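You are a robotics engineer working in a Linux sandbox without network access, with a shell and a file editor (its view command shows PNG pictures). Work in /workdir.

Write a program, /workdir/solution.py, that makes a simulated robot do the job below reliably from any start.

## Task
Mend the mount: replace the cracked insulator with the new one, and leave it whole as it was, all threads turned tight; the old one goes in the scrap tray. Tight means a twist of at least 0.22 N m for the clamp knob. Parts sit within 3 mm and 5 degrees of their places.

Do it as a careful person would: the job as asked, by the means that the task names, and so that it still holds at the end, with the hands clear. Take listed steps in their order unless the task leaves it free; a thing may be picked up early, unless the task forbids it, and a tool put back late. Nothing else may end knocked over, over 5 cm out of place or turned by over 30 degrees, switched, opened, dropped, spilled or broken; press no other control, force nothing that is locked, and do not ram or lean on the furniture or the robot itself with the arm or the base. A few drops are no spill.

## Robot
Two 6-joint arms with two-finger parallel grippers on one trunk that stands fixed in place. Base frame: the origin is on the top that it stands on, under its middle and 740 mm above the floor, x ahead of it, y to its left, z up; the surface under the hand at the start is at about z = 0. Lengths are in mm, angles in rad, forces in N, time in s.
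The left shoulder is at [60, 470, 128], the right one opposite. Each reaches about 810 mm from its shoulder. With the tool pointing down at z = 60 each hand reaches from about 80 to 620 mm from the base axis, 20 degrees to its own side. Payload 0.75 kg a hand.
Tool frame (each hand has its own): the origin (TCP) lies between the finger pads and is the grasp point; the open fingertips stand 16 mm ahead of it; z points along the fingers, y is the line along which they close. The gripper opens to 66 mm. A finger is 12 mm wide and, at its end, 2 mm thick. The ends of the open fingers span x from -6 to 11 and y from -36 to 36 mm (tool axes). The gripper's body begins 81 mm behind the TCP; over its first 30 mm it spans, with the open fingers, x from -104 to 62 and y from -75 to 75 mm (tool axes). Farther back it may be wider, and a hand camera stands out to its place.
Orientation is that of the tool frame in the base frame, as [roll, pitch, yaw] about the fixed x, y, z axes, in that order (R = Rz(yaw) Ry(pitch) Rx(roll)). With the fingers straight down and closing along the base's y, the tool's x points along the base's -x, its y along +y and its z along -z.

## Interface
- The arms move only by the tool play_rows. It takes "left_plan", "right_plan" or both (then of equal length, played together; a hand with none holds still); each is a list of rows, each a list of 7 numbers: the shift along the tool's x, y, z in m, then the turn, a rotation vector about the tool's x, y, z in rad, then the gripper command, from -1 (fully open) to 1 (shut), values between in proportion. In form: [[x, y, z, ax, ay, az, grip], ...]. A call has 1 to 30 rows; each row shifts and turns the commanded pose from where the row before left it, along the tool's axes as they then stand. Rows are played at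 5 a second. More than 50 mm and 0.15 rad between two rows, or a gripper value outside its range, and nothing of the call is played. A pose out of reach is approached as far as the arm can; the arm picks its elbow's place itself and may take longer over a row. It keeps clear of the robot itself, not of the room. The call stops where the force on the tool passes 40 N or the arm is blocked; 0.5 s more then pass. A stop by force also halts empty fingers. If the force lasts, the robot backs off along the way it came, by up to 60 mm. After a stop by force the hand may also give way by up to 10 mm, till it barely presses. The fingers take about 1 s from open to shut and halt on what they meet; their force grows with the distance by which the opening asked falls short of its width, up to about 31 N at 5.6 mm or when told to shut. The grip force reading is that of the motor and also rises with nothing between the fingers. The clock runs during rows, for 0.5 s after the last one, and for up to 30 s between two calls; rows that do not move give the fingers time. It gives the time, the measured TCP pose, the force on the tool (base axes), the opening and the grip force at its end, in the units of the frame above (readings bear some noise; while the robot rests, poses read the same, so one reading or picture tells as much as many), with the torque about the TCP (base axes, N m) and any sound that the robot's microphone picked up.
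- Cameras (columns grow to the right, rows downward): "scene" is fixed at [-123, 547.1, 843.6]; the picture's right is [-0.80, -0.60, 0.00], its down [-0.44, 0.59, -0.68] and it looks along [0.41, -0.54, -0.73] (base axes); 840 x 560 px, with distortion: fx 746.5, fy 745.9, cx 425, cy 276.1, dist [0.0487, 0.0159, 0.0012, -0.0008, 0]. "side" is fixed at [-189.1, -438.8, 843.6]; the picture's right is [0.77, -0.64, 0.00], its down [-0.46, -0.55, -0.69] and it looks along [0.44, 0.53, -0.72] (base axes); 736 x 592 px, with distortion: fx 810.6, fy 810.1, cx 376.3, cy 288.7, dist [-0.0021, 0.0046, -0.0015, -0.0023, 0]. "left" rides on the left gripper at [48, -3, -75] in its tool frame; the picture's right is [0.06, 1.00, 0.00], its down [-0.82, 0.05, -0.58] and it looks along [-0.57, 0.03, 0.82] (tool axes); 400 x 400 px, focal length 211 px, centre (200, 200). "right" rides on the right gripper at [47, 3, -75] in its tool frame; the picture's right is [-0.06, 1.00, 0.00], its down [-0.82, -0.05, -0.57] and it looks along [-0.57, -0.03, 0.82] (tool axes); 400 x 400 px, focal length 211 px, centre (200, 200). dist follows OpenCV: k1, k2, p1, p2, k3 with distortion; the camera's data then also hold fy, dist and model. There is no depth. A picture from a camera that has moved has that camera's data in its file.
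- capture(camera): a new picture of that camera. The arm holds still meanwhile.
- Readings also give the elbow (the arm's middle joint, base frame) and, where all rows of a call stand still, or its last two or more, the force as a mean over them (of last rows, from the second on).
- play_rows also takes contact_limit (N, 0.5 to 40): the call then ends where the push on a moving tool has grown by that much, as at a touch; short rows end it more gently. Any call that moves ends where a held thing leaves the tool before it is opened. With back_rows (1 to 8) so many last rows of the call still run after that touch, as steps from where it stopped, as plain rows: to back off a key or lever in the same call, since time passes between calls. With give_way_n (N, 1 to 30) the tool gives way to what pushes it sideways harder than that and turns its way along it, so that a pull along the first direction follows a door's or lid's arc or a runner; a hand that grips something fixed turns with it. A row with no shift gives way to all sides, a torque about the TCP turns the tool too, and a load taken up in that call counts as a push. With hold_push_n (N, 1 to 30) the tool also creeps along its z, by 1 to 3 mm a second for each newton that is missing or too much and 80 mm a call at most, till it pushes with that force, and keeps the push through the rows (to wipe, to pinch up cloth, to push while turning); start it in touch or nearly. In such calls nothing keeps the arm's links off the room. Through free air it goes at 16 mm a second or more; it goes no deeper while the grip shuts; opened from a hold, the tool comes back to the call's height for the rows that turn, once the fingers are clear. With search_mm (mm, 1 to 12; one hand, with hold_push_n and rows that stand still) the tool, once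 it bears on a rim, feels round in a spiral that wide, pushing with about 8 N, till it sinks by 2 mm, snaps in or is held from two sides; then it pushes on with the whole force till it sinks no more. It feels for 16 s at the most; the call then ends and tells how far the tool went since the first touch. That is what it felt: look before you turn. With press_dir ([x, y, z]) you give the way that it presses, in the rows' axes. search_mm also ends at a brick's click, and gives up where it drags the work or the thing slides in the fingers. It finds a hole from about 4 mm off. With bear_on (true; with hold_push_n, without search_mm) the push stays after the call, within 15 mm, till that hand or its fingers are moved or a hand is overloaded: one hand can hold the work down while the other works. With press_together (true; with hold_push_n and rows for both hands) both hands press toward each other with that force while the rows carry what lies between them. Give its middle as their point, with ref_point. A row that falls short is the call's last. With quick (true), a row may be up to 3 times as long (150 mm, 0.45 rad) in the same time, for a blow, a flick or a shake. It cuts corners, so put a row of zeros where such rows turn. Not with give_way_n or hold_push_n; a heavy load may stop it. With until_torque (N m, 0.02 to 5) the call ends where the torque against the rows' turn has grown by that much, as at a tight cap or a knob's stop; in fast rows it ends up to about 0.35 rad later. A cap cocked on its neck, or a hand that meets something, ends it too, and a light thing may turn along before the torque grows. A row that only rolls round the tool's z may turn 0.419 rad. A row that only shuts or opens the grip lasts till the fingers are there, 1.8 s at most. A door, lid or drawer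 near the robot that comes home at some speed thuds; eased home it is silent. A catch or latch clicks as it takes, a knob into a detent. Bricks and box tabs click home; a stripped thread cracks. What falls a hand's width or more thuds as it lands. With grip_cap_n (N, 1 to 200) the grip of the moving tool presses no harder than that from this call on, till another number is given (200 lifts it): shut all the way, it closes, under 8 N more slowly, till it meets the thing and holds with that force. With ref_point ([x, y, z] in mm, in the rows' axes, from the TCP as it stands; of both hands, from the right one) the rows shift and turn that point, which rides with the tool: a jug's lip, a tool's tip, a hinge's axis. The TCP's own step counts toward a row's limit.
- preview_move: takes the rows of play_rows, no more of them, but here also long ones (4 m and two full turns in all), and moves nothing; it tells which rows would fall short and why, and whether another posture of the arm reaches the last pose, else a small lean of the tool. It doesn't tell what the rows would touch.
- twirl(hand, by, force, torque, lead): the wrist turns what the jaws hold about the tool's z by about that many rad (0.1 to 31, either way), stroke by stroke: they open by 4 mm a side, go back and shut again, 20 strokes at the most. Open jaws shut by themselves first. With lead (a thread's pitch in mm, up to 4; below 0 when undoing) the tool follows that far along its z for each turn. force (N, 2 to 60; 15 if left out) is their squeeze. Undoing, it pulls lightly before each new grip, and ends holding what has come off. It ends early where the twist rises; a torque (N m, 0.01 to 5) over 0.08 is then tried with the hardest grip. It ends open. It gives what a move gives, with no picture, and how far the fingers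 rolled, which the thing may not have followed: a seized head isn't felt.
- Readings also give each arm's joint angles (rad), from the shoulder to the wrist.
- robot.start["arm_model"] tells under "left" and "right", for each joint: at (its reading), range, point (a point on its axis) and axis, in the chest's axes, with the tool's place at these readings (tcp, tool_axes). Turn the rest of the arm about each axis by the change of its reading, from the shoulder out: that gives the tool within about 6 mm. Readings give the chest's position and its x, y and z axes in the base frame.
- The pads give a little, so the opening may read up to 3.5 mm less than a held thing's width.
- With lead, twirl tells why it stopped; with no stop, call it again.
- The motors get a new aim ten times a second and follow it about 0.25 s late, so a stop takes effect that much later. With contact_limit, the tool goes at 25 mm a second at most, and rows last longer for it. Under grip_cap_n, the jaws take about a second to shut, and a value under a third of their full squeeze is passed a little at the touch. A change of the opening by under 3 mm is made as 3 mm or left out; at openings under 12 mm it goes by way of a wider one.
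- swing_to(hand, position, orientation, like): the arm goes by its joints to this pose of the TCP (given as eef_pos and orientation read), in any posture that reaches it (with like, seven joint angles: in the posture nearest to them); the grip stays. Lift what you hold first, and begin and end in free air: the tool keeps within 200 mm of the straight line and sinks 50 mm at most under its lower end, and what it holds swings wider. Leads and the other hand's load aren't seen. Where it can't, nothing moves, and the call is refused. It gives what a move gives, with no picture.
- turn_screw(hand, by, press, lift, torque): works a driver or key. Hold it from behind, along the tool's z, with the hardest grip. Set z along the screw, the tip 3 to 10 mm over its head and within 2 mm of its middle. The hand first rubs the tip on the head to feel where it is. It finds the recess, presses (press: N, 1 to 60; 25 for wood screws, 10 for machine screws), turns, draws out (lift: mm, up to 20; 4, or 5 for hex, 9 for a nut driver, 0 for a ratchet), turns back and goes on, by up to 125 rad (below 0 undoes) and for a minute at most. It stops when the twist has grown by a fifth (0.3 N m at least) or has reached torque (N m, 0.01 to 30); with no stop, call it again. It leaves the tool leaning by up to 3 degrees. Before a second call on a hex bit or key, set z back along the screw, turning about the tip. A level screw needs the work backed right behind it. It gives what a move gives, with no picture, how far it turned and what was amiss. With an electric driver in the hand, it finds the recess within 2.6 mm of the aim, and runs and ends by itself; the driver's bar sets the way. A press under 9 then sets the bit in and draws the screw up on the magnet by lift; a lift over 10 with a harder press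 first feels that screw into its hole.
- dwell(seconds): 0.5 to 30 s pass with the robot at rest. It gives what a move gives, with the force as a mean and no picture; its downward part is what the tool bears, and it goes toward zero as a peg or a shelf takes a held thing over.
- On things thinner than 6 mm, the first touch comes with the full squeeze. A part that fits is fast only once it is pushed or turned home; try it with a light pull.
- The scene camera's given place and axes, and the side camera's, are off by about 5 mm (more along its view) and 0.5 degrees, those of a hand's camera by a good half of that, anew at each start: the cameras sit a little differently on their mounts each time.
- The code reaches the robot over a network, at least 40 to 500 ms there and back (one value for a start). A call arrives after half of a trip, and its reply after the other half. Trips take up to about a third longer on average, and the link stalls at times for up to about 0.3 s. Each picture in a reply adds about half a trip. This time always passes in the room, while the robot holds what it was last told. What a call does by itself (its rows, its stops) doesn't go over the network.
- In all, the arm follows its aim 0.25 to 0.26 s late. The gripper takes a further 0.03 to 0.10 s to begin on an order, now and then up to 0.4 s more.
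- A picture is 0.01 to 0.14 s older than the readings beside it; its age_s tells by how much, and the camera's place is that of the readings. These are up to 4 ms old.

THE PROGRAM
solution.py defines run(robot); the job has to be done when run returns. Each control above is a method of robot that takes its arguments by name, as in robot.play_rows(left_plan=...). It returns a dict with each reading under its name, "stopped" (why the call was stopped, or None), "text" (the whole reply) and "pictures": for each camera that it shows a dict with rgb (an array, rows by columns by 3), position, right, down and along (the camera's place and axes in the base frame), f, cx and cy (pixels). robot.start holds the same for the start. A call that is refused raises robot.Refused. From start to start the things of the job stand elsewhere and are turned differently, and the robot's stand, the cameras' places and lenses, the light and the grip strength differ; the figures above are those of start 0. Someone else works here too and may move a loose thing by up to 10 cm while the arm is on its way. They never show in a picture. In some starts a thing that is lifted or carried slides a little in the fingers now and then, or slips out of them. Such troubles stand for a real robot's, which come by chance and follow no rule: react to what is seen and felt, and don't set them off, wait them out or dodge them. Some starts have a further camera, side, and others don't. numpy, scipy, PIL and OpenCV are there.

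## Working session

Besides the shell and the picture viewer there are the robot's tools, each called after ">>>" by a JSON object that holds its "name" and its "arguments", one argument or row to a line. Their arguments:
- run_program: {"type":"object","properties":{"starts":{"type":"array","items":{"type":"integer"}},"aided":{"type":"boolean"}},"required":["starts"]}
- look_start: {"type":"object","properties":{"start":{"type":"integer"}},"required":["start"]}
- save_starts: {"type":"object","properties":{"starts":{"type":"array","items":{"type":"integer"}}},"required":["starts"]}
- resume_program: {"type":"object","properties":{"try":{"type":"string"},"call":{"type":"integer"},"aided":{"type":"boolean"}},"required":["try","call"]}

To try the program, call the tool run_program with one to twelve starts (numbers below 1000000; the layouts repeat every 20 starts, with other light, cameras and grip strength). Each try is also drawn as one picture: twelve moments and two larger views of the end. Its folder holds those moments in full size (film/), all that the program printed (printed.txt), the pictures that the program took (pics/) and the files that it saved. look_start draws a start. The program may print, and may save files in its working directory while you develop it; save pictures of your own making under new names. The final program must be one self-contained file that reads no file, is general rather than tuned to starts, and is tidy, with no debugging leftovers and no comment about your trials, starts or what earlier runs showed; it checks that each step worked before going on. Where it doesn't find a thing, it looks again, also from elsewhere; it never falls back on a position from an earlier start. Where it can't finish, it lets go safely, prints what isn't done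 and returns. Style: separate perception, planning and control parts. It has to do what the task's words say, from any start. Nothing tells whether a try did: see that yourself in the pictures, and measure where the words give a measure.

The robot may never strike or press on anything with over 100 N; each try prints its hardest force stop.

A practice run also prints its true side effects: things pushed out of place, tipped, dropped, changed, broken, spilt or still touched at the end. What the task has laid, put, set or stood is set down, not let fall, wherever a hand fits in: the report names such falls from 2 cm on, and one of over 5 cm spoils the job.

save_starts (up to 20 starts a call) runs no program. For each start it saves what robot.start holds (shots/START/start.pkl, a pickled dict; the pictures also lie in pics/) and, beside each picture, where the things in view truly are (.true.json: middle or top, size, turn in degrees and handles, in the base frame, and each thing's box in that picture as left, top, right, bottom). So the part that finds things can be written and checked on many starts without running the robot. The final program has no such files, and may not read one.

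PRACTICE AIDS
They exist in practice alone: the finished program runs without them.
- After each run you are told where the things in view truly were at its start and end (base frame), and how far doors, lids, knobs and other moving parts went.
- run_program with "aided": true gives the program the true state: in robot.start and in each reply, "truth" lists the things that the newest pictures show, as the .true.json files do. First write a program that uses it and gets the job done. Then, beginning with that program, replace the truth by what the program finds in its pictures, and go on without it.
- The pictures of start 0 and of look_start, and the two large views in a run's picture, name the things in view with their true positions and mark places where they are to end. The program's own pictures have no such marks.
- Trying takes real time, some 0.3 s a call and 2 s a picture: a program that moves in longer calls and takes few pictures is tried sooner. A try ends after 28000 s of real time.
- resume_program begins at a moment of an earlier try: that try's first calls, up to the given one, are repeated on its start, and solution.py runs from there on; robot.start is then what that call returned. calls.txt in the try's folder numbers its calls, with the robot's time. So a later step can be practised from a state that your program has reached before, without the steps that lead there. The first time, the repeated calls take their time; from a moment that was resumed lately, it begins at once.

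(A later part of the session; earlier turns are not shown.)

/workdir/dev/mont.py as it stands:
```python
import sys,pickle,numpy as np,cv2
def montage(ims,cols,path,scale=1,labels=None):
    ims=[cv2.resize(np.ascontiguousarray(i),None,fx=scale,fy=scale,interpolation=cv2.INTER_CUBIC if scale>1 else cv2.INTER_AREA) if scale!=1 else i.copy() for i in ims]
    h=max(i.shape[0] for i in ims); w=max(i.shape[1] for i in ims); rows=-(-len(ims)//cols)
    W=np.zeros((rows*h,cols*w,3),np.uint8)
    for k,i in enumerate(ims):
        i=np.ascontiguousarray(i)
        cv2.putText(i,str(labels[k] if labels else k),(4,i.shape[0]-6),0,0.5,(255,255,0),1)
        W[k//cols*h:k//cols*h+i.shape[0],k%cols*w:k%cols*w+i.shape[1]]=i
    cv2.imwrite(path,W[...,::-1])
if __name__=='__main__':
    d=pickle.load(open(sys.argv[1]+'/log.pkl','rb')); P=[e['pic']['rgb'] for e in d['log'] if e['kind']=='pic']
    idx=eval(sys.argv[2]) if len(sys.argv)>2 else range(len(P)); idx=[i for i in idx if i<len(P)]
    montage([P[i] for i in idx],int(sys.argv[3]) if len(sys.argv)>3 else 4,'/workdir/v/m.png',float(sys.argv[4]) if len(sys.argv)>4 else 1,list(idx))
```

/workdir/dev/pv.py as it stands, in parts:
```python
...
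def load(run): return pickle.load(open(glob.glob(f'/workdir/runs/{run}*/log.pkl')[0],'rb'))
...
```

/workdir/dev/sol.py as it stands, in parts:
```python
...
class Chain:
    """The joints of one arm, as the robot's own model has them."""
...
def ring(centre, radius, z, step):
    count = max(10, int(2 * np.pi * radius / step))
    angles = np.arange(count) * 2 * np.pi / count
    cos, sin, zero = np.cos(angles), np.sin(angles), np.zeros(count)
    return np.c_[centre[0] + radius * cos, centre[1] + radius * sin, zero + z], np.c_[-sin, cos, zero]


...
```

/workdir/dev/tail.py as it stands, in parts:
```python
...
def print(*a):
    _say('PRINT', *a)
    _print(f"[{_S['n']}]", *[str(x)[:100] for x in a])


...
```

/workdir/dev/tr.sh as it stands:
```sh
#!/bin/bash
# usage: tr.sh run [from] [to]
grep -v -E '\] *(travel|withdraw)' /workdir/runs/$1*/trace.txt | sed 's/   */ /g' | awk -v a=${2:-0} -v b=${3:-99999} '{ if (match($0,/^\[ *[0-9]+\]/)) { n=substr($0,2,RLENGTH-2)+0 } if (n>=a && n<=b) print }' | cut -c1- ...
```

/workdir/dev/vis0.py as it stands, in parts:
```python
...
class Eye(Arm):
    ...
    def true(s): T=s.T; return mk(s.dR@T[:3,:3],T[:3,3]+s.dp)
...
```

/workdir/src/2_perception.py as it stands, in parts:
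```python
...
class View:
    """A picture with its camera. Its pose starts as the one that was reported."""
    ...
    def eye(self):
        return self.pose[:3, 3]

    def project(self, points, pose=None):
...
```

View /workdir/runs/019_start8/film.png

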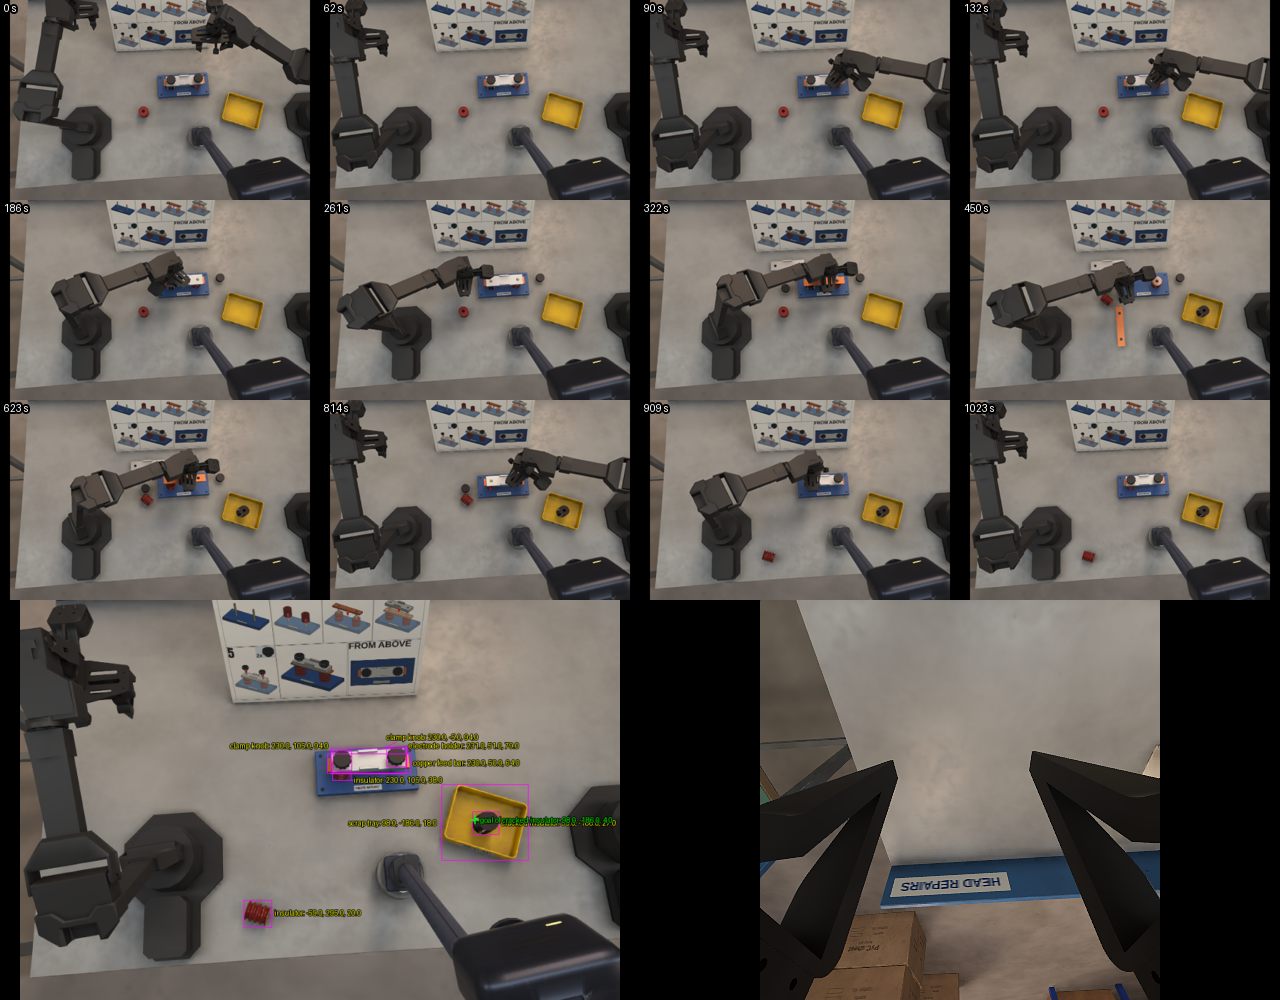

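```bash
cd /workdir && cat runs/019_start19/printed.txt | tail -30; dev/tr.sh 019_start19 238 400 | grep -v -E "look (left|right)" | cut -c1-200
```

```text
[240] Setback: the new insulator slipped out of the fingers.
[254] Setback: the new insulator is not where it was.
[347] Setback: the new insulator is not where it was.
[361] Setback: the new insulator is not where it was.
[411] Setback: the new insulator does not rest as it was put.
[438] Setback: the new insulator does not rest as it was put.
[485] Setback: the new insulator does not rest as it was put.
[560] Setback: the new insulator slipped out of the fingers.
[639] Setback: the holder is not where it was.
[668] Setback: the holder leaves the fingers less room than it seemed.
[692] Setback: the holder leaves the fingers less room than it seemed.
[715] Setback: the holder leaves the fingers less room than it seemed.
[739] Setback: the holder leaves the fingers less room than it seemed.
[763] Setback: the holder leaves the fingers less room than it seemed.
[791] Setback: the holder leaves the fingers less room than it seemed.
[814] Setback: the holder leaves the fingers less room than it seemed.
[838] Setback: the holder leaves the fingers less room than it seemed.
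[864] Setback: the holder leaves the fingers less room than it seemed.
[864] Stopped: the holder leaves the fingers less room than it seemed. Not done: put on the holder; screw 
[868] calls 868 cpu 116
 insulator 0.89/127 d 0.0 -0.3 0.5 | 0.4 -0.4 -0.0 grasp -0.9 0.1 41.3 at (181.7 272.8 24.6 yaw -0 lean 1.1) TRUE 181.2 268.6 foot 23.0 tilt 0 yaw -6.0
[240] !! stopped in row 5 (left hand): the held thing left the tool; the commanded pose is now the measured one | None | []
[240] RAISED Setback the new insulator slipped out of the fingers
[240] PRINT Setback: the new insulator slipped out of the fingers.
[240] get_clear
[243] put_on new insulator
[243] find new insulator
[245] on_studs False insulator 0.14/5 d -0.2 0.1 -0.2 | -0.1 -0.0 -0.0 (171.1 183.7 69.7 yaw 7 lean 0.9) TRUE 189.2 271.5 foot -4.0 tilt 90 yaw -14.0
[245] spot new insulator True (196.1 294.7 20.3 yaw -15 lean 90.0) TRUE 189.2 271.5 foot -4.0 tilt 90 yaw -14.0
[249] EXAMINE new insulator True (183.7 251.5 20.3 yaw 164 lean 90.0) middle [189.8 273.1 20.3] TRUE 189.2 271.5 foot -4.0 tilt 90 yaw -14.0
[249] pick left new insulator
[249] GRIP (66.0, '(189.8 273.1 24.3 yaw -106 lean 180.0)')
[251] confirm True insulator 0.68/76 d 0.1 -1.8 -0.7 | 0.4 1.3 -0.0 (183.3 250.8 18.5 yaw -15 lean 90.4) TRUE 189.2 271.5 foot -4.0 tilt 90 yaw -14.0
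[254] confirm False insulator 0.45/97 d -0.2 -0.6 0.8 | 0.7 -0.4 0.0 (183.3 250.8 18.5 yaw -15 lean 90.4) TRUE 189.2 271.5 foot -4.0 tilt 90 yaw -14.0
[254] RAISED Setback the new insulator is not where it was
[254] PRINT Setback: the new insulator is not where it was.
[254] get_clear
[257] put_on new insulator
[257] find new insulator
[259] on_studs False insulator 0.00/0 d 0.0 0.0 0.0 | 0.0 0.0 0.0 (183.3 250.8 18.5 yaw -15 lean 90.4) TRUE 189.2 271.5 foot -4.0 tilt 90 yaw -14.0
[259] spot new insulator True (183.9 249.4 20.3 yaw 164 lean 90.0) TRUE 189.2 271.5 foot -4.0 tilt 90 yaw -14.0
[263] EXAMINE new insulator True (183.9 251.6 20.3 yaw 164 lean 90.0) middle [189.9 273.3 20.3] TRUE 189.2 271.5 foot -4.0 tilt 90 yaw -14.0
[263] pick left new insulator
[263] GRIP (66.0, '(189.9 273.3 24.3 yaw -106 lean 180.0)')
[265] confirm True insulator 0.66/73 d 0.4 -1.1 0.0 | 0.0 0.7 -0.0 (183.5 251.7 19.2 yaw -14 lean 90.0) TRUE 189.2 271.5 foot -4.0 tilt 90 yaw -14.0
[268] confirm True insulator 0.75/167 d -0.4 0.7 2.4 | -1.6 0.2 0.0 (184.5 253.9 21.0 yaw 165 lean 88.4) TRUE 189.2 271.5 foot -4.0 tilt 90 yaw -14.0
 insulator 0.82/155 d -0.1 -0.4 -0.0 | -0.4 -0.0 0.0 grasp -22.1 0.3 3.8 at (185.3 255.2 44.4 yaw 172 lean 87.9) TRUE 190.2 272.5 foot 19.0 tilt 90 yaw -14.0
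[274] park left
 insulator 0.79/147 d 0.0 -0.0 0.0 | 0.0 0.0 -0.0 grasp -22.0 0.2 3.9 at (170.9 249.3 90.7 yaw -177 lean 89.9) TRUE 181.2 265.6 foot 63.0 tilt 92 yaw -30.0
[276] set_down left (170.9 248.4 20.3 yaw -120 lean 90.0)
[279] press (181.7 267.6 21.5 yaw -120 lean 179.6) e -0.3 -0.6 3.8 | -0.2 -0.4 0.1 F -1 4 19 w 38.6
[283] confirm True insulator 0.65/73 d 1.4 -0.9 -1.3 | 0.3 -1.1 0.0 (168.8 247.3 19.4 yaw -31 lean 90.3) TRUE 180.2 264.6 foot -4.0 tilt 90 yaw -29.0
[283] pick left new insulator
[283] GRIP (66.0, '(180.3 266.6 23.3 yaw -121 lean 179.7)')
[285] confirm True insulator 0.64/73 d 0.2 -1.0 -0.0 | 0.5 -0.2 -0.0 (168.6 247.3 19.2 yaw -31 lean 90.5) TRUE 180.2 264.6 foot -4.0 tilt 90 yaw -29.0
[288] confirm True insulator 0.69/154 d 0.1 1.6 2.7 | -1.6 0.5 0.0 (169.9 249.7 21.9 yaw 149 lean 88.4) TRUE 180.2 264.6 foot -4.0 tilt 90 yaw -29.0
 insulator 0.85/154 d 0.0 -0.3 -0.4 | -0.2 -0.0 0.0 grasp -23.7 -0.0 5.0 at (169.1 249.9 46.4 yaw 151 lean 88.1) TRUE 179.2 265.6 foot 21.0 tilt 90 yaw -30.0
[294] park left
 insulator 0.79/144 d -0.1 -0.2 -0.0 | -0.1 0.0 -0.0 grasp -23.7 0.0 5.2 at (169.7 249.2 89.2 yaw 106 lean 89.9) TRUE 180.2 265.6 foot 62.0 tilt 92 yaw -29.0
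[296] set_down left (170.8 248.5 20.3 yaw -120 lean 90.0)
[298] press (182.6 269.1 22.7 yaw -120 lean 179.5) e 0.3 -1.7 4.0 | -0.3 -0.3 0.0 F -2 5 21 w 38.6
[302] confirm True insulator 0.63/72 d 4.9 -0.9 -1.5 | 0.5 -0.5 0.0 (166.2 247.8 19.3 yaw -30 lean 90.5) TRUE 177.2 264.6 foot -1.0 tilt 90 yaw -29.0
[302] pick left new insulator
[302] GRIP (66.0, '(177.6 267.2 23.1 yaw -120 lean 179.5)')
[304] confirm True insulator 0.65/75 d -0.2 -1.0 -0.2 | 0.5 -0.4 -0.0 (166.2 247.5 19.3 yaw -31 lean 90.5) TRUE 177.2 264.6 foot -1.0 tilt 90 yaw -29.0
[307] confirm True insulator 0.70/151 d 0.2 1.3 2.9 | -1.5 0.3 0.0 (167.6 250.1 21.6 yaw 149 lean 88.5) TRUE 177.2 264.6 foot -1.0 tilt 90 yaw -29.0
 insulator 0.94/175 d -0.1 0.8 0.0 | 1.3 0.0 -0.0 grasp -22.3 0.3 2.8 at (166.8 250.8 46.8 yaw 178 lean 89.6) TRUE 177.2 265.6 foot 24.0 tilt 90 yaw -30.0
[313] park left
 insulator 0.92/169 d -0.0 -0.1 -0.0 | 0.0 0.0 0.0 grasp -22.3 0.4 2.9 at (169.7 247.1 89.1 yaw -47 lean 90.1) TRUE 180.2 263.6 foot 66.0 tilt 90 yaw -29.0
[315] set_down left (170.9 248.4 20.3 yaw 60 lean 90.0)
[317] press (181.7 267.8 21.2 yaw -120 lean 178.6) e 0.8 -1.9 3.2 | -0.3 -0.3 0.1 F 0 4 20 w 37.3
[321] confirm True insulator 0.63/66 d 1.2 -0.6 -1.2 | -0.0 -1.5 -0.0 (169.1 245.4 19.7 yaw 149 lean 90.0) TRUE 180.2 262.6 foot -2.0 tilt 90 yaw -30.0
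[321] pick left new insulator
[321] GRIP (66.0, '(180.7 264.7 23.7 yaw -121 lean 180.0)')
[323] confirm True insulator 0.61/68 d -0.0 -0.7 -0.2 | 0.3 0.1 -0.0 (169.0 245.2 19.6 yaw -31 lean 90.3) TRUE 180.2 262.6 foot -2.0 tilt 90 yaw -30.0
[326] confirm True insulator 0.72/161 d 0.1 1.6 2.5 | -1.8 0.3 0.0 (170.2 247.4 21.8 yaw 149 lean 88.2) TRUE 180.2 262.6 foot -2.0 tilt 90 yaw -30.0
 insulator 0.86/155 d -0.1 -0.1 -0.0 | -0.3 0.0 -0.0 grasp -22.6 0.2 3.9 at (170.1 247.7 45.8 yaw 156 lean 87.7) TRUE 180.2 262.6 foot 22.0 tilt 90 yaw -30.0
[331] park left
 insulator 0.79/142 d 0.0 -0.1 -0.0 | -0.0 0.0 -0.0 grasp -22.6 0.2 4.0 at (169.6 248.4 88.4 yaw 40 lean 90.0) TRUE 180.2 264.6 foot 63.0 tilt 92 yaw -29.0
[333] set_down left (170.9 248.4 20.3 yaw -120 lean 90.0)
[336] press (182.0 268.1 21.6 yaw -120 lean 179.6) e 0.8 -1.2 2.6 | -0.6 -0.3 -0.1 F -2 2 20 w 37.3
[340] confirm True insulator 0.62/75 d -1.7 0.5 -0.4 | -0.3 -0.6 -0.0 (173.0 246.0 20.7 yaw 150 lean 89.7) TRUE 183.2 262.6 foot -4.0 tilt 90 yaw -30.0
[340] pick left new insulator
[340] GRIP (66.0, '(185.8 267.9 23.7 yaw 60 lean 135.3)')
[344] confirm True insulator 0.62/39 d -0.1 -0.2 -0.6 | -0.0 0.9 0.0 (172.8 245.4 20.1 yaw 152 lean 90.0) TRUE 183.2 262.6 foot -4.0 tilt 90 yaw -30.0
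[347] confirm False insulator 0.55/53 d 0.3 0.8 0.9 | -0.1 -0.3 -0.0 (172.8 245.4 20.1 yaw 152 lean 90.0) TRUE 183.2 262.6 foot -4.0 tilt 90 yaw -30.0
[347] RAISED Setback the new insulator is not where it was
[347] PRINT Setback: the new insulator is not where it was.
[347] get_clear
[350] put_on new insulator
[350] find new insulator
[352] on_studs False insulator 0.00/0 d 0.0 0.0 0.0 | 0.0 0.0 0.0 (172.8 245.4 20.1 yaw 152 lean 90.0) TRUE 183.2 262.6 foot -4.0 tilt 90 yaw -30.0
[352] spot new insulator True (195.0 283.4 20.3 yaw -31 lean 90.0) TRUE 183.2 262.6 foot -4.0 tilt 90 yaw -30.0
[356] EXAMINE new insulator True (172.6 244.5 20.3 yaw 149 lean 90.0) middle [184.2 263.7 20.3] TRUE 183.2 262.6 foot -4.0 tilt 90 yaw -30.0
[356] pick left new insulator
[356] GRIP (66.0, '(184.2 263.7 24.3 yaw -121 lean 180.0)')
[358] confirm True insulator 0.66/72 d 0.1 -1.3 -0.3 | 0.7 1.1 -0.0 (172.3 244.4 19.0 yaw -30 lean 90.7) TRUE 183.2 262.6 foot -4.0 tilt 90 yaw -30.0
[361] confirm False insulator 0.49/109 d 0.7 0.6 1.8 | 0.1 -0.7 0.0 (172.3 244.4 19.0 yaw -30 lean 90.7) TRUE 183.2 262.6 foot -4.0 tilt 90 yaw -30.0
[361] RAISED Setback the new insulator is not where it was
[361] PRINT Setback: the new insulator is not where it was.
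[361] get_clear
[364] put_on new insulator
[364] find new insulator
[366] on_studs False insulator 0.00/0 d 0.0 0.0 0.0 | 0.0 0.0 0.0 (172.3 244.4 19.0 yaw -30 lean 90.7) TRUE 183.2 262.6 foot -4.0 tilt 90 yaw -30.0
[366] spot new insulator True (194.8 284.4 20.3 yaw -31 lean 90.0) TRUE 183.2 262.6 foot -4.0 tilt 90 yaw -30.0
[370] EXAMINE new insulator True (195.9 283.5 20.3 yaw -31 lean 90.0) middle [184.4 264.2 20.3] TRUE 183.2 262.6 foot -4.0 tilt 90 yaw -30.0
[370] pick left new insulator
[370] GRIP (66.0, '(184.4 264.2 24.3 yaw -121 lean 180.0)')
[373] confirm True insulator 0.64/75 d -0.9 -0.3 -0.1 | 0.1 0.3 -0.0 (195.2 284.0 19.9 yaw 150 lean 90.1) TRUE 183.2 262.6 foot -4.0 tilt 90 yaw -30.0
[376] confirm True insulator 0.71/160 d -0.0 2.5 -2.4 | 1.3 -0.4 0.0 (196.4 286.1 22.8 yaw 149 lean 91.3) TRUE 183.2 262.6 foot -4.0 tilt 90 yaw -30.0
 insulator 0.82/148 d 0.2 0.1 0.1 | 0.6 0.0 0.0 grasp 22.5 0.1 3.9 at (196.5 286.2 47.2 yaw 156 lean 92.1) TRUE 184.2 262.6 foot 19.0 tilt 90 yaw -30.0
[380] park left
 insulator 0.85/155 d -0.1 0.0 -0.0 | 0.2 0.0 0.0 grasp 22.5 0.0 3.9 at (171.3 249.4 89.8 yaw -73 lean 90.2) TRUE 180.2 264.6 foot 62.0 tilt 92 yaw 151.0
[382] set_down left (170.8 248.5 20.3 yaw -120 lean 90.0)
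[385] !! stopped in row 9 (left hand): the force on the tool changed by as much as was asked; the commanded pose now lies on the row's line, as far along as the tool got | None | []
[385] press (182.1 267.9 21.9 yaw 60 lean 179.2) e 0.7 -1.1 4.0 | -0.3 -0.2 0.0 F -2 0 -0 w 38.6
[390] confirm True insulator 0.62/69 d -9.0 -1.4 1.3 | -0.3 1.2 0.0 (180.4 243.6 18.8 yaw 151 lean 89.7) TRUE 188.1 258.5 foot -3.0 tilt 90 yaw 150.0
[390] pick left new insulator
[390] GRIP (66.0, '(191.2 263.3 22.9 yaw -119 lean 179.7)')
[392] confirm True insulator 0.64/75 d 1.7 -0.9 -3.7 | 0.6 -1.7 0.0 (177.1 241.1 19.4 yaw -31 lean 90.6) TRUE 188.1 258.5 foot -3.0 tilt 90 yaw 150.0
[396] confirm True insulator 0.70/155 d 0.3 1.1 2.1 | -1.8 -0.4 -0.0 (177.9 243.1 21.4 yaw 149 lean 88.2) TRUE 188.1 258.5 foot -3.0 tilt 90 yaw 150.0
[400] reach (189.3 262.3 26.1 yaw -121 lean 178.2) n=4 e -0.1 0.3 -1.0 | -0.1 0.1 0.2 F 2 -1 5 w 65.6
```

```bash
cd /workdir && dev/tr.sh 019_start19 400 670 | grep -v -E "look (left|right)|on_studs|^ insul|confirm True|find |put_on|get_clear|RAISED" | cut -c1-175
```

```text
[400] reach (189.3 262.3 26.1 yaw -121 lean 178.2) n=4 e -0.1 0.3 -1.0 | -0.1 0.1 0.2 F 2 -1 5 w 65.6
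[403] park left
[405] set_down left (170.7 248.6 20.3 yaw 60 lean 90.0)
[407] press (182.1 268.5 20.3 yaw -120 lean 178.4) e -0.2 0.2 3.8 | -0.2 -0.2 0.2 F -2 4 20 w 37.3
[411] confirm False insulator 0.39/40 d -4.0 -0.7 -1.3 | 0.6 -5.6 0.0 (170.5 248.8 21.8 yaw 43 lean 90.1) TRUE 190.1 260.5 foot -8.0 tilt 90 yaw 151.0
[411] PRINT Setback: the new insulator does not rest as it was put.
[416] spot new insulator True (179.6 240.5 20.3 yaw 149 lean 90.0) TRUE 190.1 260.5 foot -8.0 tilt 90 yaw 151.0
[420] EXAMINE new insulator True (202.4 281.0 20.3 yaw -31 lean 90.0) middle [190.8 261.6 20.3] TRUE 190.1 260.5 foot -8.0 tilt 90 yaw 151.0
[420] pick left new insulator
[420] GRIP (66.0, '(190.8 261.6 24.3 yaw -121 lean 180.0)')
[430] park left
[432] set_down left (201.5 267.2 20.3 yaw 30 lean 90.0)
[434] press (182.1 255.9 22.5 yaw -150 lean 179.3) e -0.7 -0.6 2.4 | -0.2 -0.3 0.1 F 1 1 13 w 37.6
[438] confirm False insulator 0.27/32 d -4.3 0.0 3.9 | -0.3 -2.5 -0.0 (199.9 266.7 20.3 yaw 74 lean 90.4) TRUE 170.2 268.7 foot -5.0 tilt 90 yaw 120.0
[438] PRINT Setback: the new insulator does not rest as it was put.
[443] spot new insulator True (189.7 281.2 20.3 yaw -60 lean 90.0) TRUE 170.2 268.7 foot -5.0 tilt 90 yaw 120.0
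[447] EXAMINE new insulator True (150.8 259.3 20.3 yaw 120 lean 90.0) middle [170.3 270.5 20.3] TRUE 170.2 268.7 foot -5.0 tilt 90 yaw 120.0
[447] pick left new insulator
[447] GRIP (66.0, '(170.3 270.5 24.3 yaw -150 lean 180.0)')
[457] park left
[459] set_down left (158.7 248.5 20.3 yaw 60 lean 90.0)
[461] !! stopped in row 10 (left hand): the force on the tool changed by as much as was asked; the commanded pose now lies on the row's line, as far along as the tool got | No
[461] press (170.0 268.2 21.4 yaw -120 lean 179.5) e -0.3 -0.2 4.2 | -0.1 -0.1 -0.2 F -1 0 -1 w 38.6
[466] pick left new insulator
[466] GRIP (66.0, '(168.1 268.4 23.2 yaw -121 lean 179.7)')
[475] park left
[477] set_down left (158.6 248.6 20.3 yaw 60 lean 90.0)
[480] !! stopped in row 9 (left hand): the force on the tool changed by as much as was asked; the commanded pose now lies on the row's line, as far along as the tool got | Non
[480] press (169.7 267.6 22.8 yaw -120 lean 179.1) e -0.1 -0.5 3.5 | -0.2 -0.1 0.1 F -1 1 -2 w 38.6
[485] confirm False insulator 0.40/40 d -3.5 -0.0 -1.4 | 0.2 -7.2 0.0 (157.7 248.7 23.4 yaw 80 lean 90.0) TRUE 179.1 258.6 foot -6.0 tilt 90 yaw 150.0
[485] PRINT Setback: the new insulator does not rest as it was put.
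[490] spot new insulator True (193.1 280.7 20.3 yaw -31 lean 90.0) TRUE 179.1 258.6 foot -6.0 tilt 90 yaw 150.0
[494] EXAMINE new insulator True (168.2 241.1 20.3 yaw 149 lean 90.0) middle [179.8 260.3 20.3] TRUE 179.1 258.6 foot -6.0 tilt 90 yaw 150.0
[494] pick left new insulator
[494] GRIP (66.0, '(179.8 260.3 24.3 yaw -121 lean 180.0)')
[506] park left
[509] set_down left (170.9 248.5 20.3 yaw 60 lean 90.0)
[513] reach (182.3 269.1 36.1 yaw -120 lean 179.8) n=4 e 0.7 -1.8 0.6 | -0.1 -0.3 0.0 F -4 6 -0 w 37.3
[514] press (182.3 269.1 19.6 yaw -120 lean 179.8) e 1.0 -0.8 4.1 | -0.7 0.0 0.1 F -2 4 20 w 37.1
[519] pick left new insulator
[519] GRIP (66.0, '(181.2 271.0 21.9 yaw 59 lean 134.4)')
[532] park left
[535] set_down left (182.0 256.0 0.0 yaw -30 lean 0.0)
[538] !! stopped in row 9 (left hand): the force on the tool changed by as much as was asked; the commanded pose now lies on the row's line, as far along as the tool got | Non
[538] press (182.8 257.3 23.4 yaw -120 lean 134.8) e -0.2 -1.2 4.9 | -0.5 0.0 0.4 F 3 4 5 w 38.6
[543] pick left new insulator
[556] reach (183.8 256.6 45.0 yaw -104 lean 179.7) n=5 e -0.1 0.2 -0.4 | -0.1 0.0 0.1 F 1 0 5 w 65.6
[559] park left
[560] !! stopped in row 6 (left hand): the held thing left the tool; the commanded pose is now the measured one | None | []
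[560] PRINT Setback: the new insulator slipped out of the fingers.
[566] spot new insulator True (180.2 253.7 0.0 yaw 0 lean 0.0) TRUE 183.1 251.6 foot 24.0 tilt 180 yaw -11.0
[570] EXAMINE new insulator True (180.7 253.3 0.0 yaw 0 lean 0.0) middle [180.7 253.3 22.5] TRUE 183.1 251.6 foot 24.0 tilt 180 yaw -11.0
[570] pick left new insulator
[588] reach (130.1 103.2 138.9 yaw -90 lean 179.3) n=3 e 0.0 -0.2 -1.3 | 0.1 -0.1 0.1 F -1 2 1 w 39.0
[595] reach (130.2 103.1 138.7 yaw -90 lean 179.2) n=6 e 0.2 -1.4 -0.1 | -0.1 -0.1 0.0 F 0 -1 3 w 39.0
[597] reach (130.2 103.1 138.7 yaw -90 lean 179.1) n=1 e -0.0 -0.4 0.6 | 0.0 0.1 0.1 F 0 0 2 w 39.0
[599] press (130.2 103.2 127.6 yaw -90 lean 179.2) e 0.0 0.1 2.0 | -0.1 0.0 -0.3 F -1 0 3 w 39.0
[601] press (130.3 103.1 56.0 yaw -90 lean 179.1) e -0.0 -0.7 3.1 | -0.1 -0.1 -0.1 F 0 2 12 w 39.0
[605] pick left feed bar
[613] reach (400.0 379.3 36.1 yaw -31 lean 179.7) n=4 e -1.6 0.3 -0.7 | 0.1 0.2 -0.1 F -7 2 -0 w 66.0
 bar 1.00/216 d 0.1 -0.3 0.4 | -0.3 0.0 -0.1 grasp -1.0 0.1 17.8 at (398.7 380.1 23.9 yaw 59 lean 0.4) TRUE 398.0 375.0 foot 0.0 tilt 0 yaw -30.0
[619] DETOUR (397.9 380.5 209.4 yaw -31 lean 179.6) (263.7 274.2 209.4 yaw -60 lean 180.0) (129.4 47.9 209.4 yaw -90 lean 179.7)
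 bar 0.99/192 d -0.1 0.3 -0.0 | -0.0 0.3 -0.0 grasp -0.7 0.0 17.8 at (128.9 45.3 121.5 yaw -0 lean 0.2) TRUE 398.0 375.0 foot 0.0 tilt 0 yaw -30.0
[626] reach (129.4 47.6 113.3 yaw -90 lean 179.4) n=1 e 0.1 0.1 -0.8 | 0.1 0.2 -0.2 F -2 -1 2 w 29.6
 bar 1.00/212 d 0.0 -0.0 -0.0 | 0.0 0.1 0.0 grasp -0.7 0.1 17.8 at (129.0 47.2 94.6 yaw -1 lean 0.5) TRUE 398.0 375.0 foot 0.0 tilt 0 yaw -30.0
[628] press (129.3 47.6 102.3 yaw -90 lean 179.3) e 1.2 0.1 0.3 | -0.0 -0.1 0.3 F 1 -1 0 w 29.6
 bar 1.00/196 d -0.0 -0.2 0.0 | 0.0 0.1 -0.0 grasp -0.9 0.1 17.8 at (130.2 47.3 84.7 yaw -0 lean 0.1) TRUE 398.0 375.0 foot 0.0 tilt 0 yaw -30.0
[630] press (129.3 47.8 75.8 yaw -90 lean 179.2) e 1.3 -0.3 2.5 | -0.2 0.0 0.1 F 0 -2 11 w 29.6
[635] pick left holder
[639] confirm False holder 0.00/0 d 0.0 0.0 0.0 | 0.0 0.0 0.0 (242.6 352.1 0.1 yaw 89 lean 0.4) TRUE 267.4 425.0 foot 0.0 tilt 0 yaw -2.0
[639] PRINT Setback: the holder is not where it was.
[644] spot holder True (268.4 425.7 28.1 yaw 88 lean 158.9) TRUE 267.4 428.0 foot 0.0 tilt 0 yaw -1.0
[648] EXAMINE holder True (269.3 432.9 14.0 yaw 88 lean 180.0) middle [269.3 432.9 3.0] TRUE 267.4 428.0 foot 0.0 tilt 0 yaw -1.0
[648] pick left holder
[648] GRIP (66.0, '(269.3 432.9 17.1 yaw -2 lean 180.0)')
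 holder 0.85/183 d -0.3 -0.0 -0.4 | 0.3 -0.2 -0.0 grasp -0.4 0.2 3.7 at (269.2 433.0 41.5 yaw 88 lean 179.6) TRUE 267.4 428.0 foot 24.0 tilt 0 yaw -2.0
[657] park left
 holder 0.88/189 d 0.0 -0.2 0.2 | 0.1 -0.0 0.0 grasp -0.6 0.2 4.0 at (265.9 376.6 92.3 yaw 90 lean 179.6) TRUE 264.0 373.0 foot 75.0 tilt 0 yaw 0.0
[660] set_down left (266.0 376.0 22.0 yaw 90 lean 180.0)
[662] press (265.4 375.8 23.5 yaw 0 lean 179.5) e 0.8 0.0 -0.6 | 0.1 0.2 -0.0 F -0 -1 3 w 41.5
[666] pick left holder
[666] GRIP (66.0, '(276.1 375.0 16.6 yaw -1 lean 134.5)')
[668] PRINT Setback: the holder leaves the fingers less room than it seemed.
```

```bash
cd /workdir/dev && python pv.py z=1.05 019_start19 raw 251 254 347 raw 251 254 347
```

```text
(no output)
```

View /workdir/v/m.png

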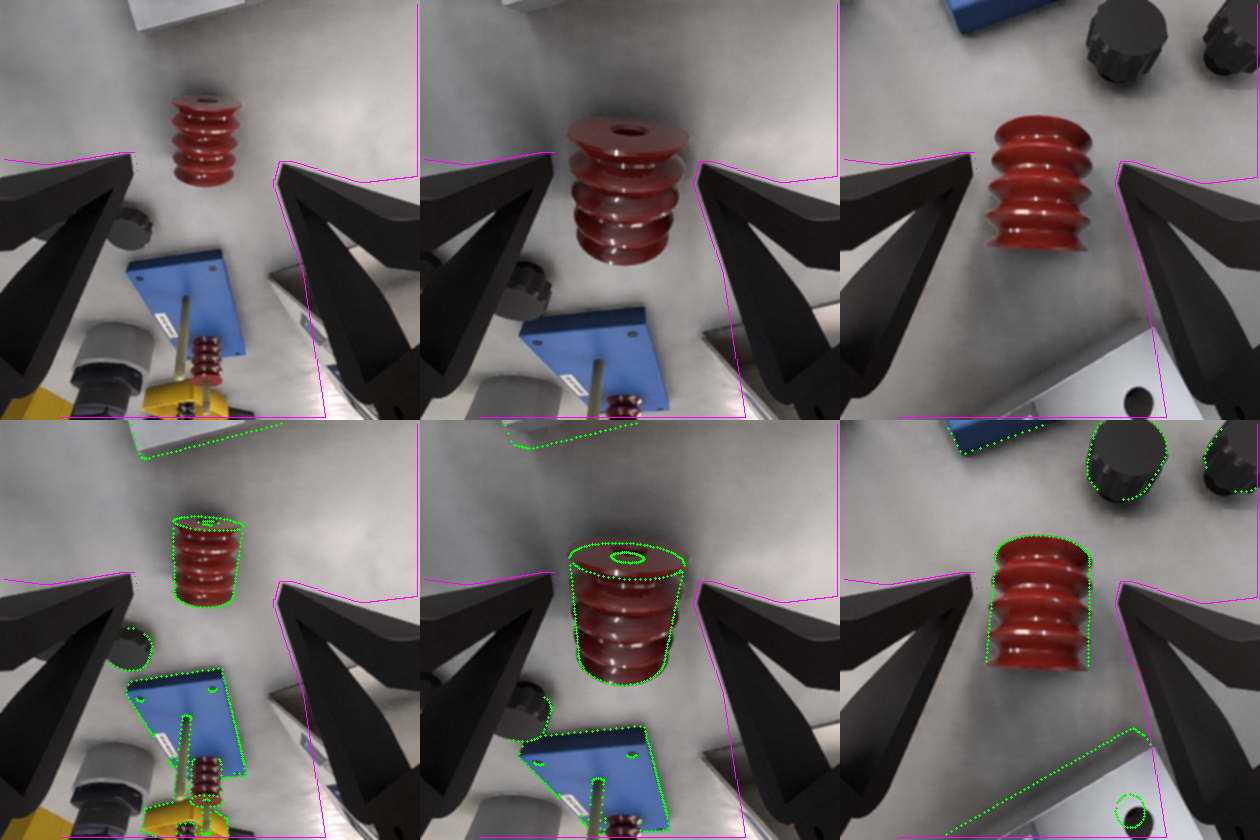

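```bash
cd /workdir/dev && cat dv.py | head -30; ls ../shots/0 ../shots/0/pics; python - <<'E'
from dv import *
import json
for s in range(20):
    st=pickle.load(open(f'/workdir/shots/{s}/start.pkl','rb'))
    ch=[Chain(st['arm_model'][a],np.array(st['chest position'])) for a in ('left','right')]
    T={}
    for f in glob.glob(f'/workdir/shots/{s}/pics/*.true.json'):
        j=json.load(open(f))
        for t in (j if isinstance(j,list) else j['things']):
            if 'centre' in t: T[(t['name'],tuple(t['centre']))]=t
    out=[]
    for (n,c),t in T.items():
        if n in('scrap tray','copper feed bar') or (n=='insulator' and c[2]<30) or 'leaf' in n or 'card' in n:
            d=[np.linalg.norm(np.array(c[:2])-k.shoulder[:2]) for k in ch]
            out.append(f"{n[:6]} {c[0]:.0f},{c[1]:.0f} d={min(d):.0f}")
    print(s,sorted(out))
E
```

```text
import sys; sys.path.insert(0,'/workdir/dev')
import pickle,json,glob,time
from sol import *
from mont import montage
f_=lambda v,p=1:' '.join(f'{x:6.{p}f}' for x in v)
def rpose(r,h): return frame(Rotation.from_euler('xyz',r[h+'_orientation']).as_matrix(),r[h+'_eef_pos'])
def truth(i):
    seen={}
    for f in glob.glob(f'/workdir/shots/{i}/pics/*.true.json'):
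        for t in json.load(open(f))['things']:
            if 'centre' in t: seen[(t['name'],tuple(t['centre']))]=t
    return list(seen.values())
def overlay(view,things,z=2,others=()):
    im=cv2.resize(np.clip(view.colour,0,255).astype(np.uint8),None,fx=z,fy=z,interpolation=cv2.INTER_CUBIC)
    m=cv2.resize(view.open,None,fx=z,fy=z,interpolation=cv2.INTER_NEAREST); im[(cv2.dilate(m,np.ones((2,2),np.uint8))-m)>0]=(255,0,255)
    for t in things:
        for u in predict_edges(view,t,[o for o in [*things,*others] if o is not t])[1]:
            cv2.circle(im,tuple(int(round(x)) for x in (u+.5)*z-.5),1,(0,255,0),-1)
    return im
def stack(M,knobs=(-55,55),holder=True,bar=True,cracked=True):
    S=[Thing('ins',SOUND_INSULATOR,M@shift(0,-55,15))]+[Thing('knob',KNOB,M@shift(0,y,82)) for y in knobs]
    if cracked: S.append(Thing('cr',CRACKED_INSULATOR,M@shift(0,55,15)))
    if bar: S.append(Thing('bar',BAR,M@shift(0,0,60)))
    if holder: S.append(Thing('holder',HOLDER,M@shift(0,0,68)))
    return S
../shots/0:
pics
start.pkl

../shots/0/pics:
000_left.json
000_left.png
000_left.true.json
000_right.json
000_right.png
000_right.true.json
000_scene.json
000_scene.png
000_scene.true.json
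000_side.json
000_side.png
000_side.true.json
0 ['copper 230,50 d=453', 'insula 173,208 d=286', 'leafle 454,168 d=497', 'scrap  339,-162 d=416']
1 ['copper 280,100 d=430', 'insula 352,257 d=361', 'scrap  133,-198 d=282']
2 ['copper 280,100 d=430', 'insula 258,328 d=244', 'leafle 572,-14 d=686', 'scrap  304,-197 d=366']
3 ['copper 230,150 d=362', 'insula 136,242 d=240', 'leafle 482,27 d=612']
4 ['copper 230,150 d=362', 'insula 339,143 d=430', 'scrap  251,-195 d=335']
5 ['copper 230,150 d=362', 'insula 90,129 d=342', 'leafle 451,176 d=489', 'scrap  204,-194 d=311']
6 ['copper 280,0 d=519', 'insula 250,192 d=337', 'leafle 582,-28 d=684', 'scrap  332,-228 d=364']
7 ['copper 230,50 d=453', 'insula 154,145 d=338', 'leafle 542,-23 d=657', 'scrap  129,-157 d=320']
8 ['copper 230,50 d=453', 'insula 119,227 d=250', 'leafle 503,126 d=561', 'scrap  98,-186 d=287']
9 ['copper 280,0 d=519', 'insula 313,165 d=396', 'leafle 481,77 d=576', 'scrap  215,-196 d=315']
10 ['copper 280,100 d=431', 'insula 161,177 d=310', 'leafle 591,156 d=617']
11 ['copper 280,100 d=430', 'insula 209,40 d=455', 'leafle 504,199 d=520', 'scrap  260,-155 d=373']
12 ['copper 230,50 d=453', 'insula 230,204 d=316', 'leafle 542,33 d=651', 'scrap  85,-188 d=283']
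13 ['copper 230,50 d=453', 'insula 150,115 d=366', 'leafle 481,-45 d=598', 'scrap  162,-154 d=332']
14 ['copper 230,50 d=453', 'insula 54,194 d=276', 'leafle 440,-52 d=565', 'scrap  189,-200 d=299']
15 ['copper 280,0 d=519', 'insula 259,218 d=321', 'leafle 514,-103 d=584', 'scrap  299,-201 d=360']
16 ['copper 180,100 d=389', 'insula 17,242 d=232', 'scrap  121,-241 d=237']
17 ['copper 230,50 d=453', 'insula 212,207 d=304', 'leafle 434,178 d=474', 'scrap  112,-220 d=255']
18 ['copper 230,50 d=453', 'insula 240,213 d=314', 'leafle 454,107 d=536', 'scrap  87,-187 d=284']
19 ['copper 130,50 d=426', 'insula 181,272 d=232']
```

```bash
cd /workdir/dev && cat > t8.py <<'E'
from dv import *
ims=[]
for s,cam,sh in ((0,'scene',470),(0,'side',-470),(8,'scene',470),(3,'scene',470),(5,'scene',470),(7,'scene',470)):
    st=pickle.load(open(f'/workdir/shots/{s}/start.pkl','rb'))
    v=View(st['pictures'][cam]); print(s,cam,v.eye.round())
    z=3
    im=cv2.resize(np.clip(v.colour*1.6,0,255).astype(np.uint8),None,fx=z,fy=z,interpolation=cv2.INTER_CUBIC)
    for r,h,c in ((100,0,(0,255,0)),(100,20,(255,255,0)),(60,60,(255,0,0)),(60,128,(0,255,255))):
        for u in v.project(ring((60,sh),r,h,8)[0]): cv2.circle(im,tuple(int(x) for x in (u+.5)*z),1,c,-1)
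    c=(v.project(np.array([60,sh,40.]))*z).astype(int)
    pad=np.pad(im,((600,600),(600,600),(0,0))); ims.append(cv2.resize(pad[c[1]+600-400:c[1]+600+400,c[0]+600-400:c[0]+600+400],(430,430),interpolation=cv2.INTER_AREA))
cv2.imwrite('/workdir/v/m.png',np.vstack([np.hstack(ims[:3]),np.hstack(ims[3:])])[...,::-1])
E
python t8.py
```

```text
0 scene [-123.  547.  844.]
0 side [-189. -439.  844.]
8 scene [ -81.  150. 1060.]
3 scene [-199. -124. 1042.]
5 scene [-138.    6. 1059.]
7 scene [-349.  494.  625.]
```

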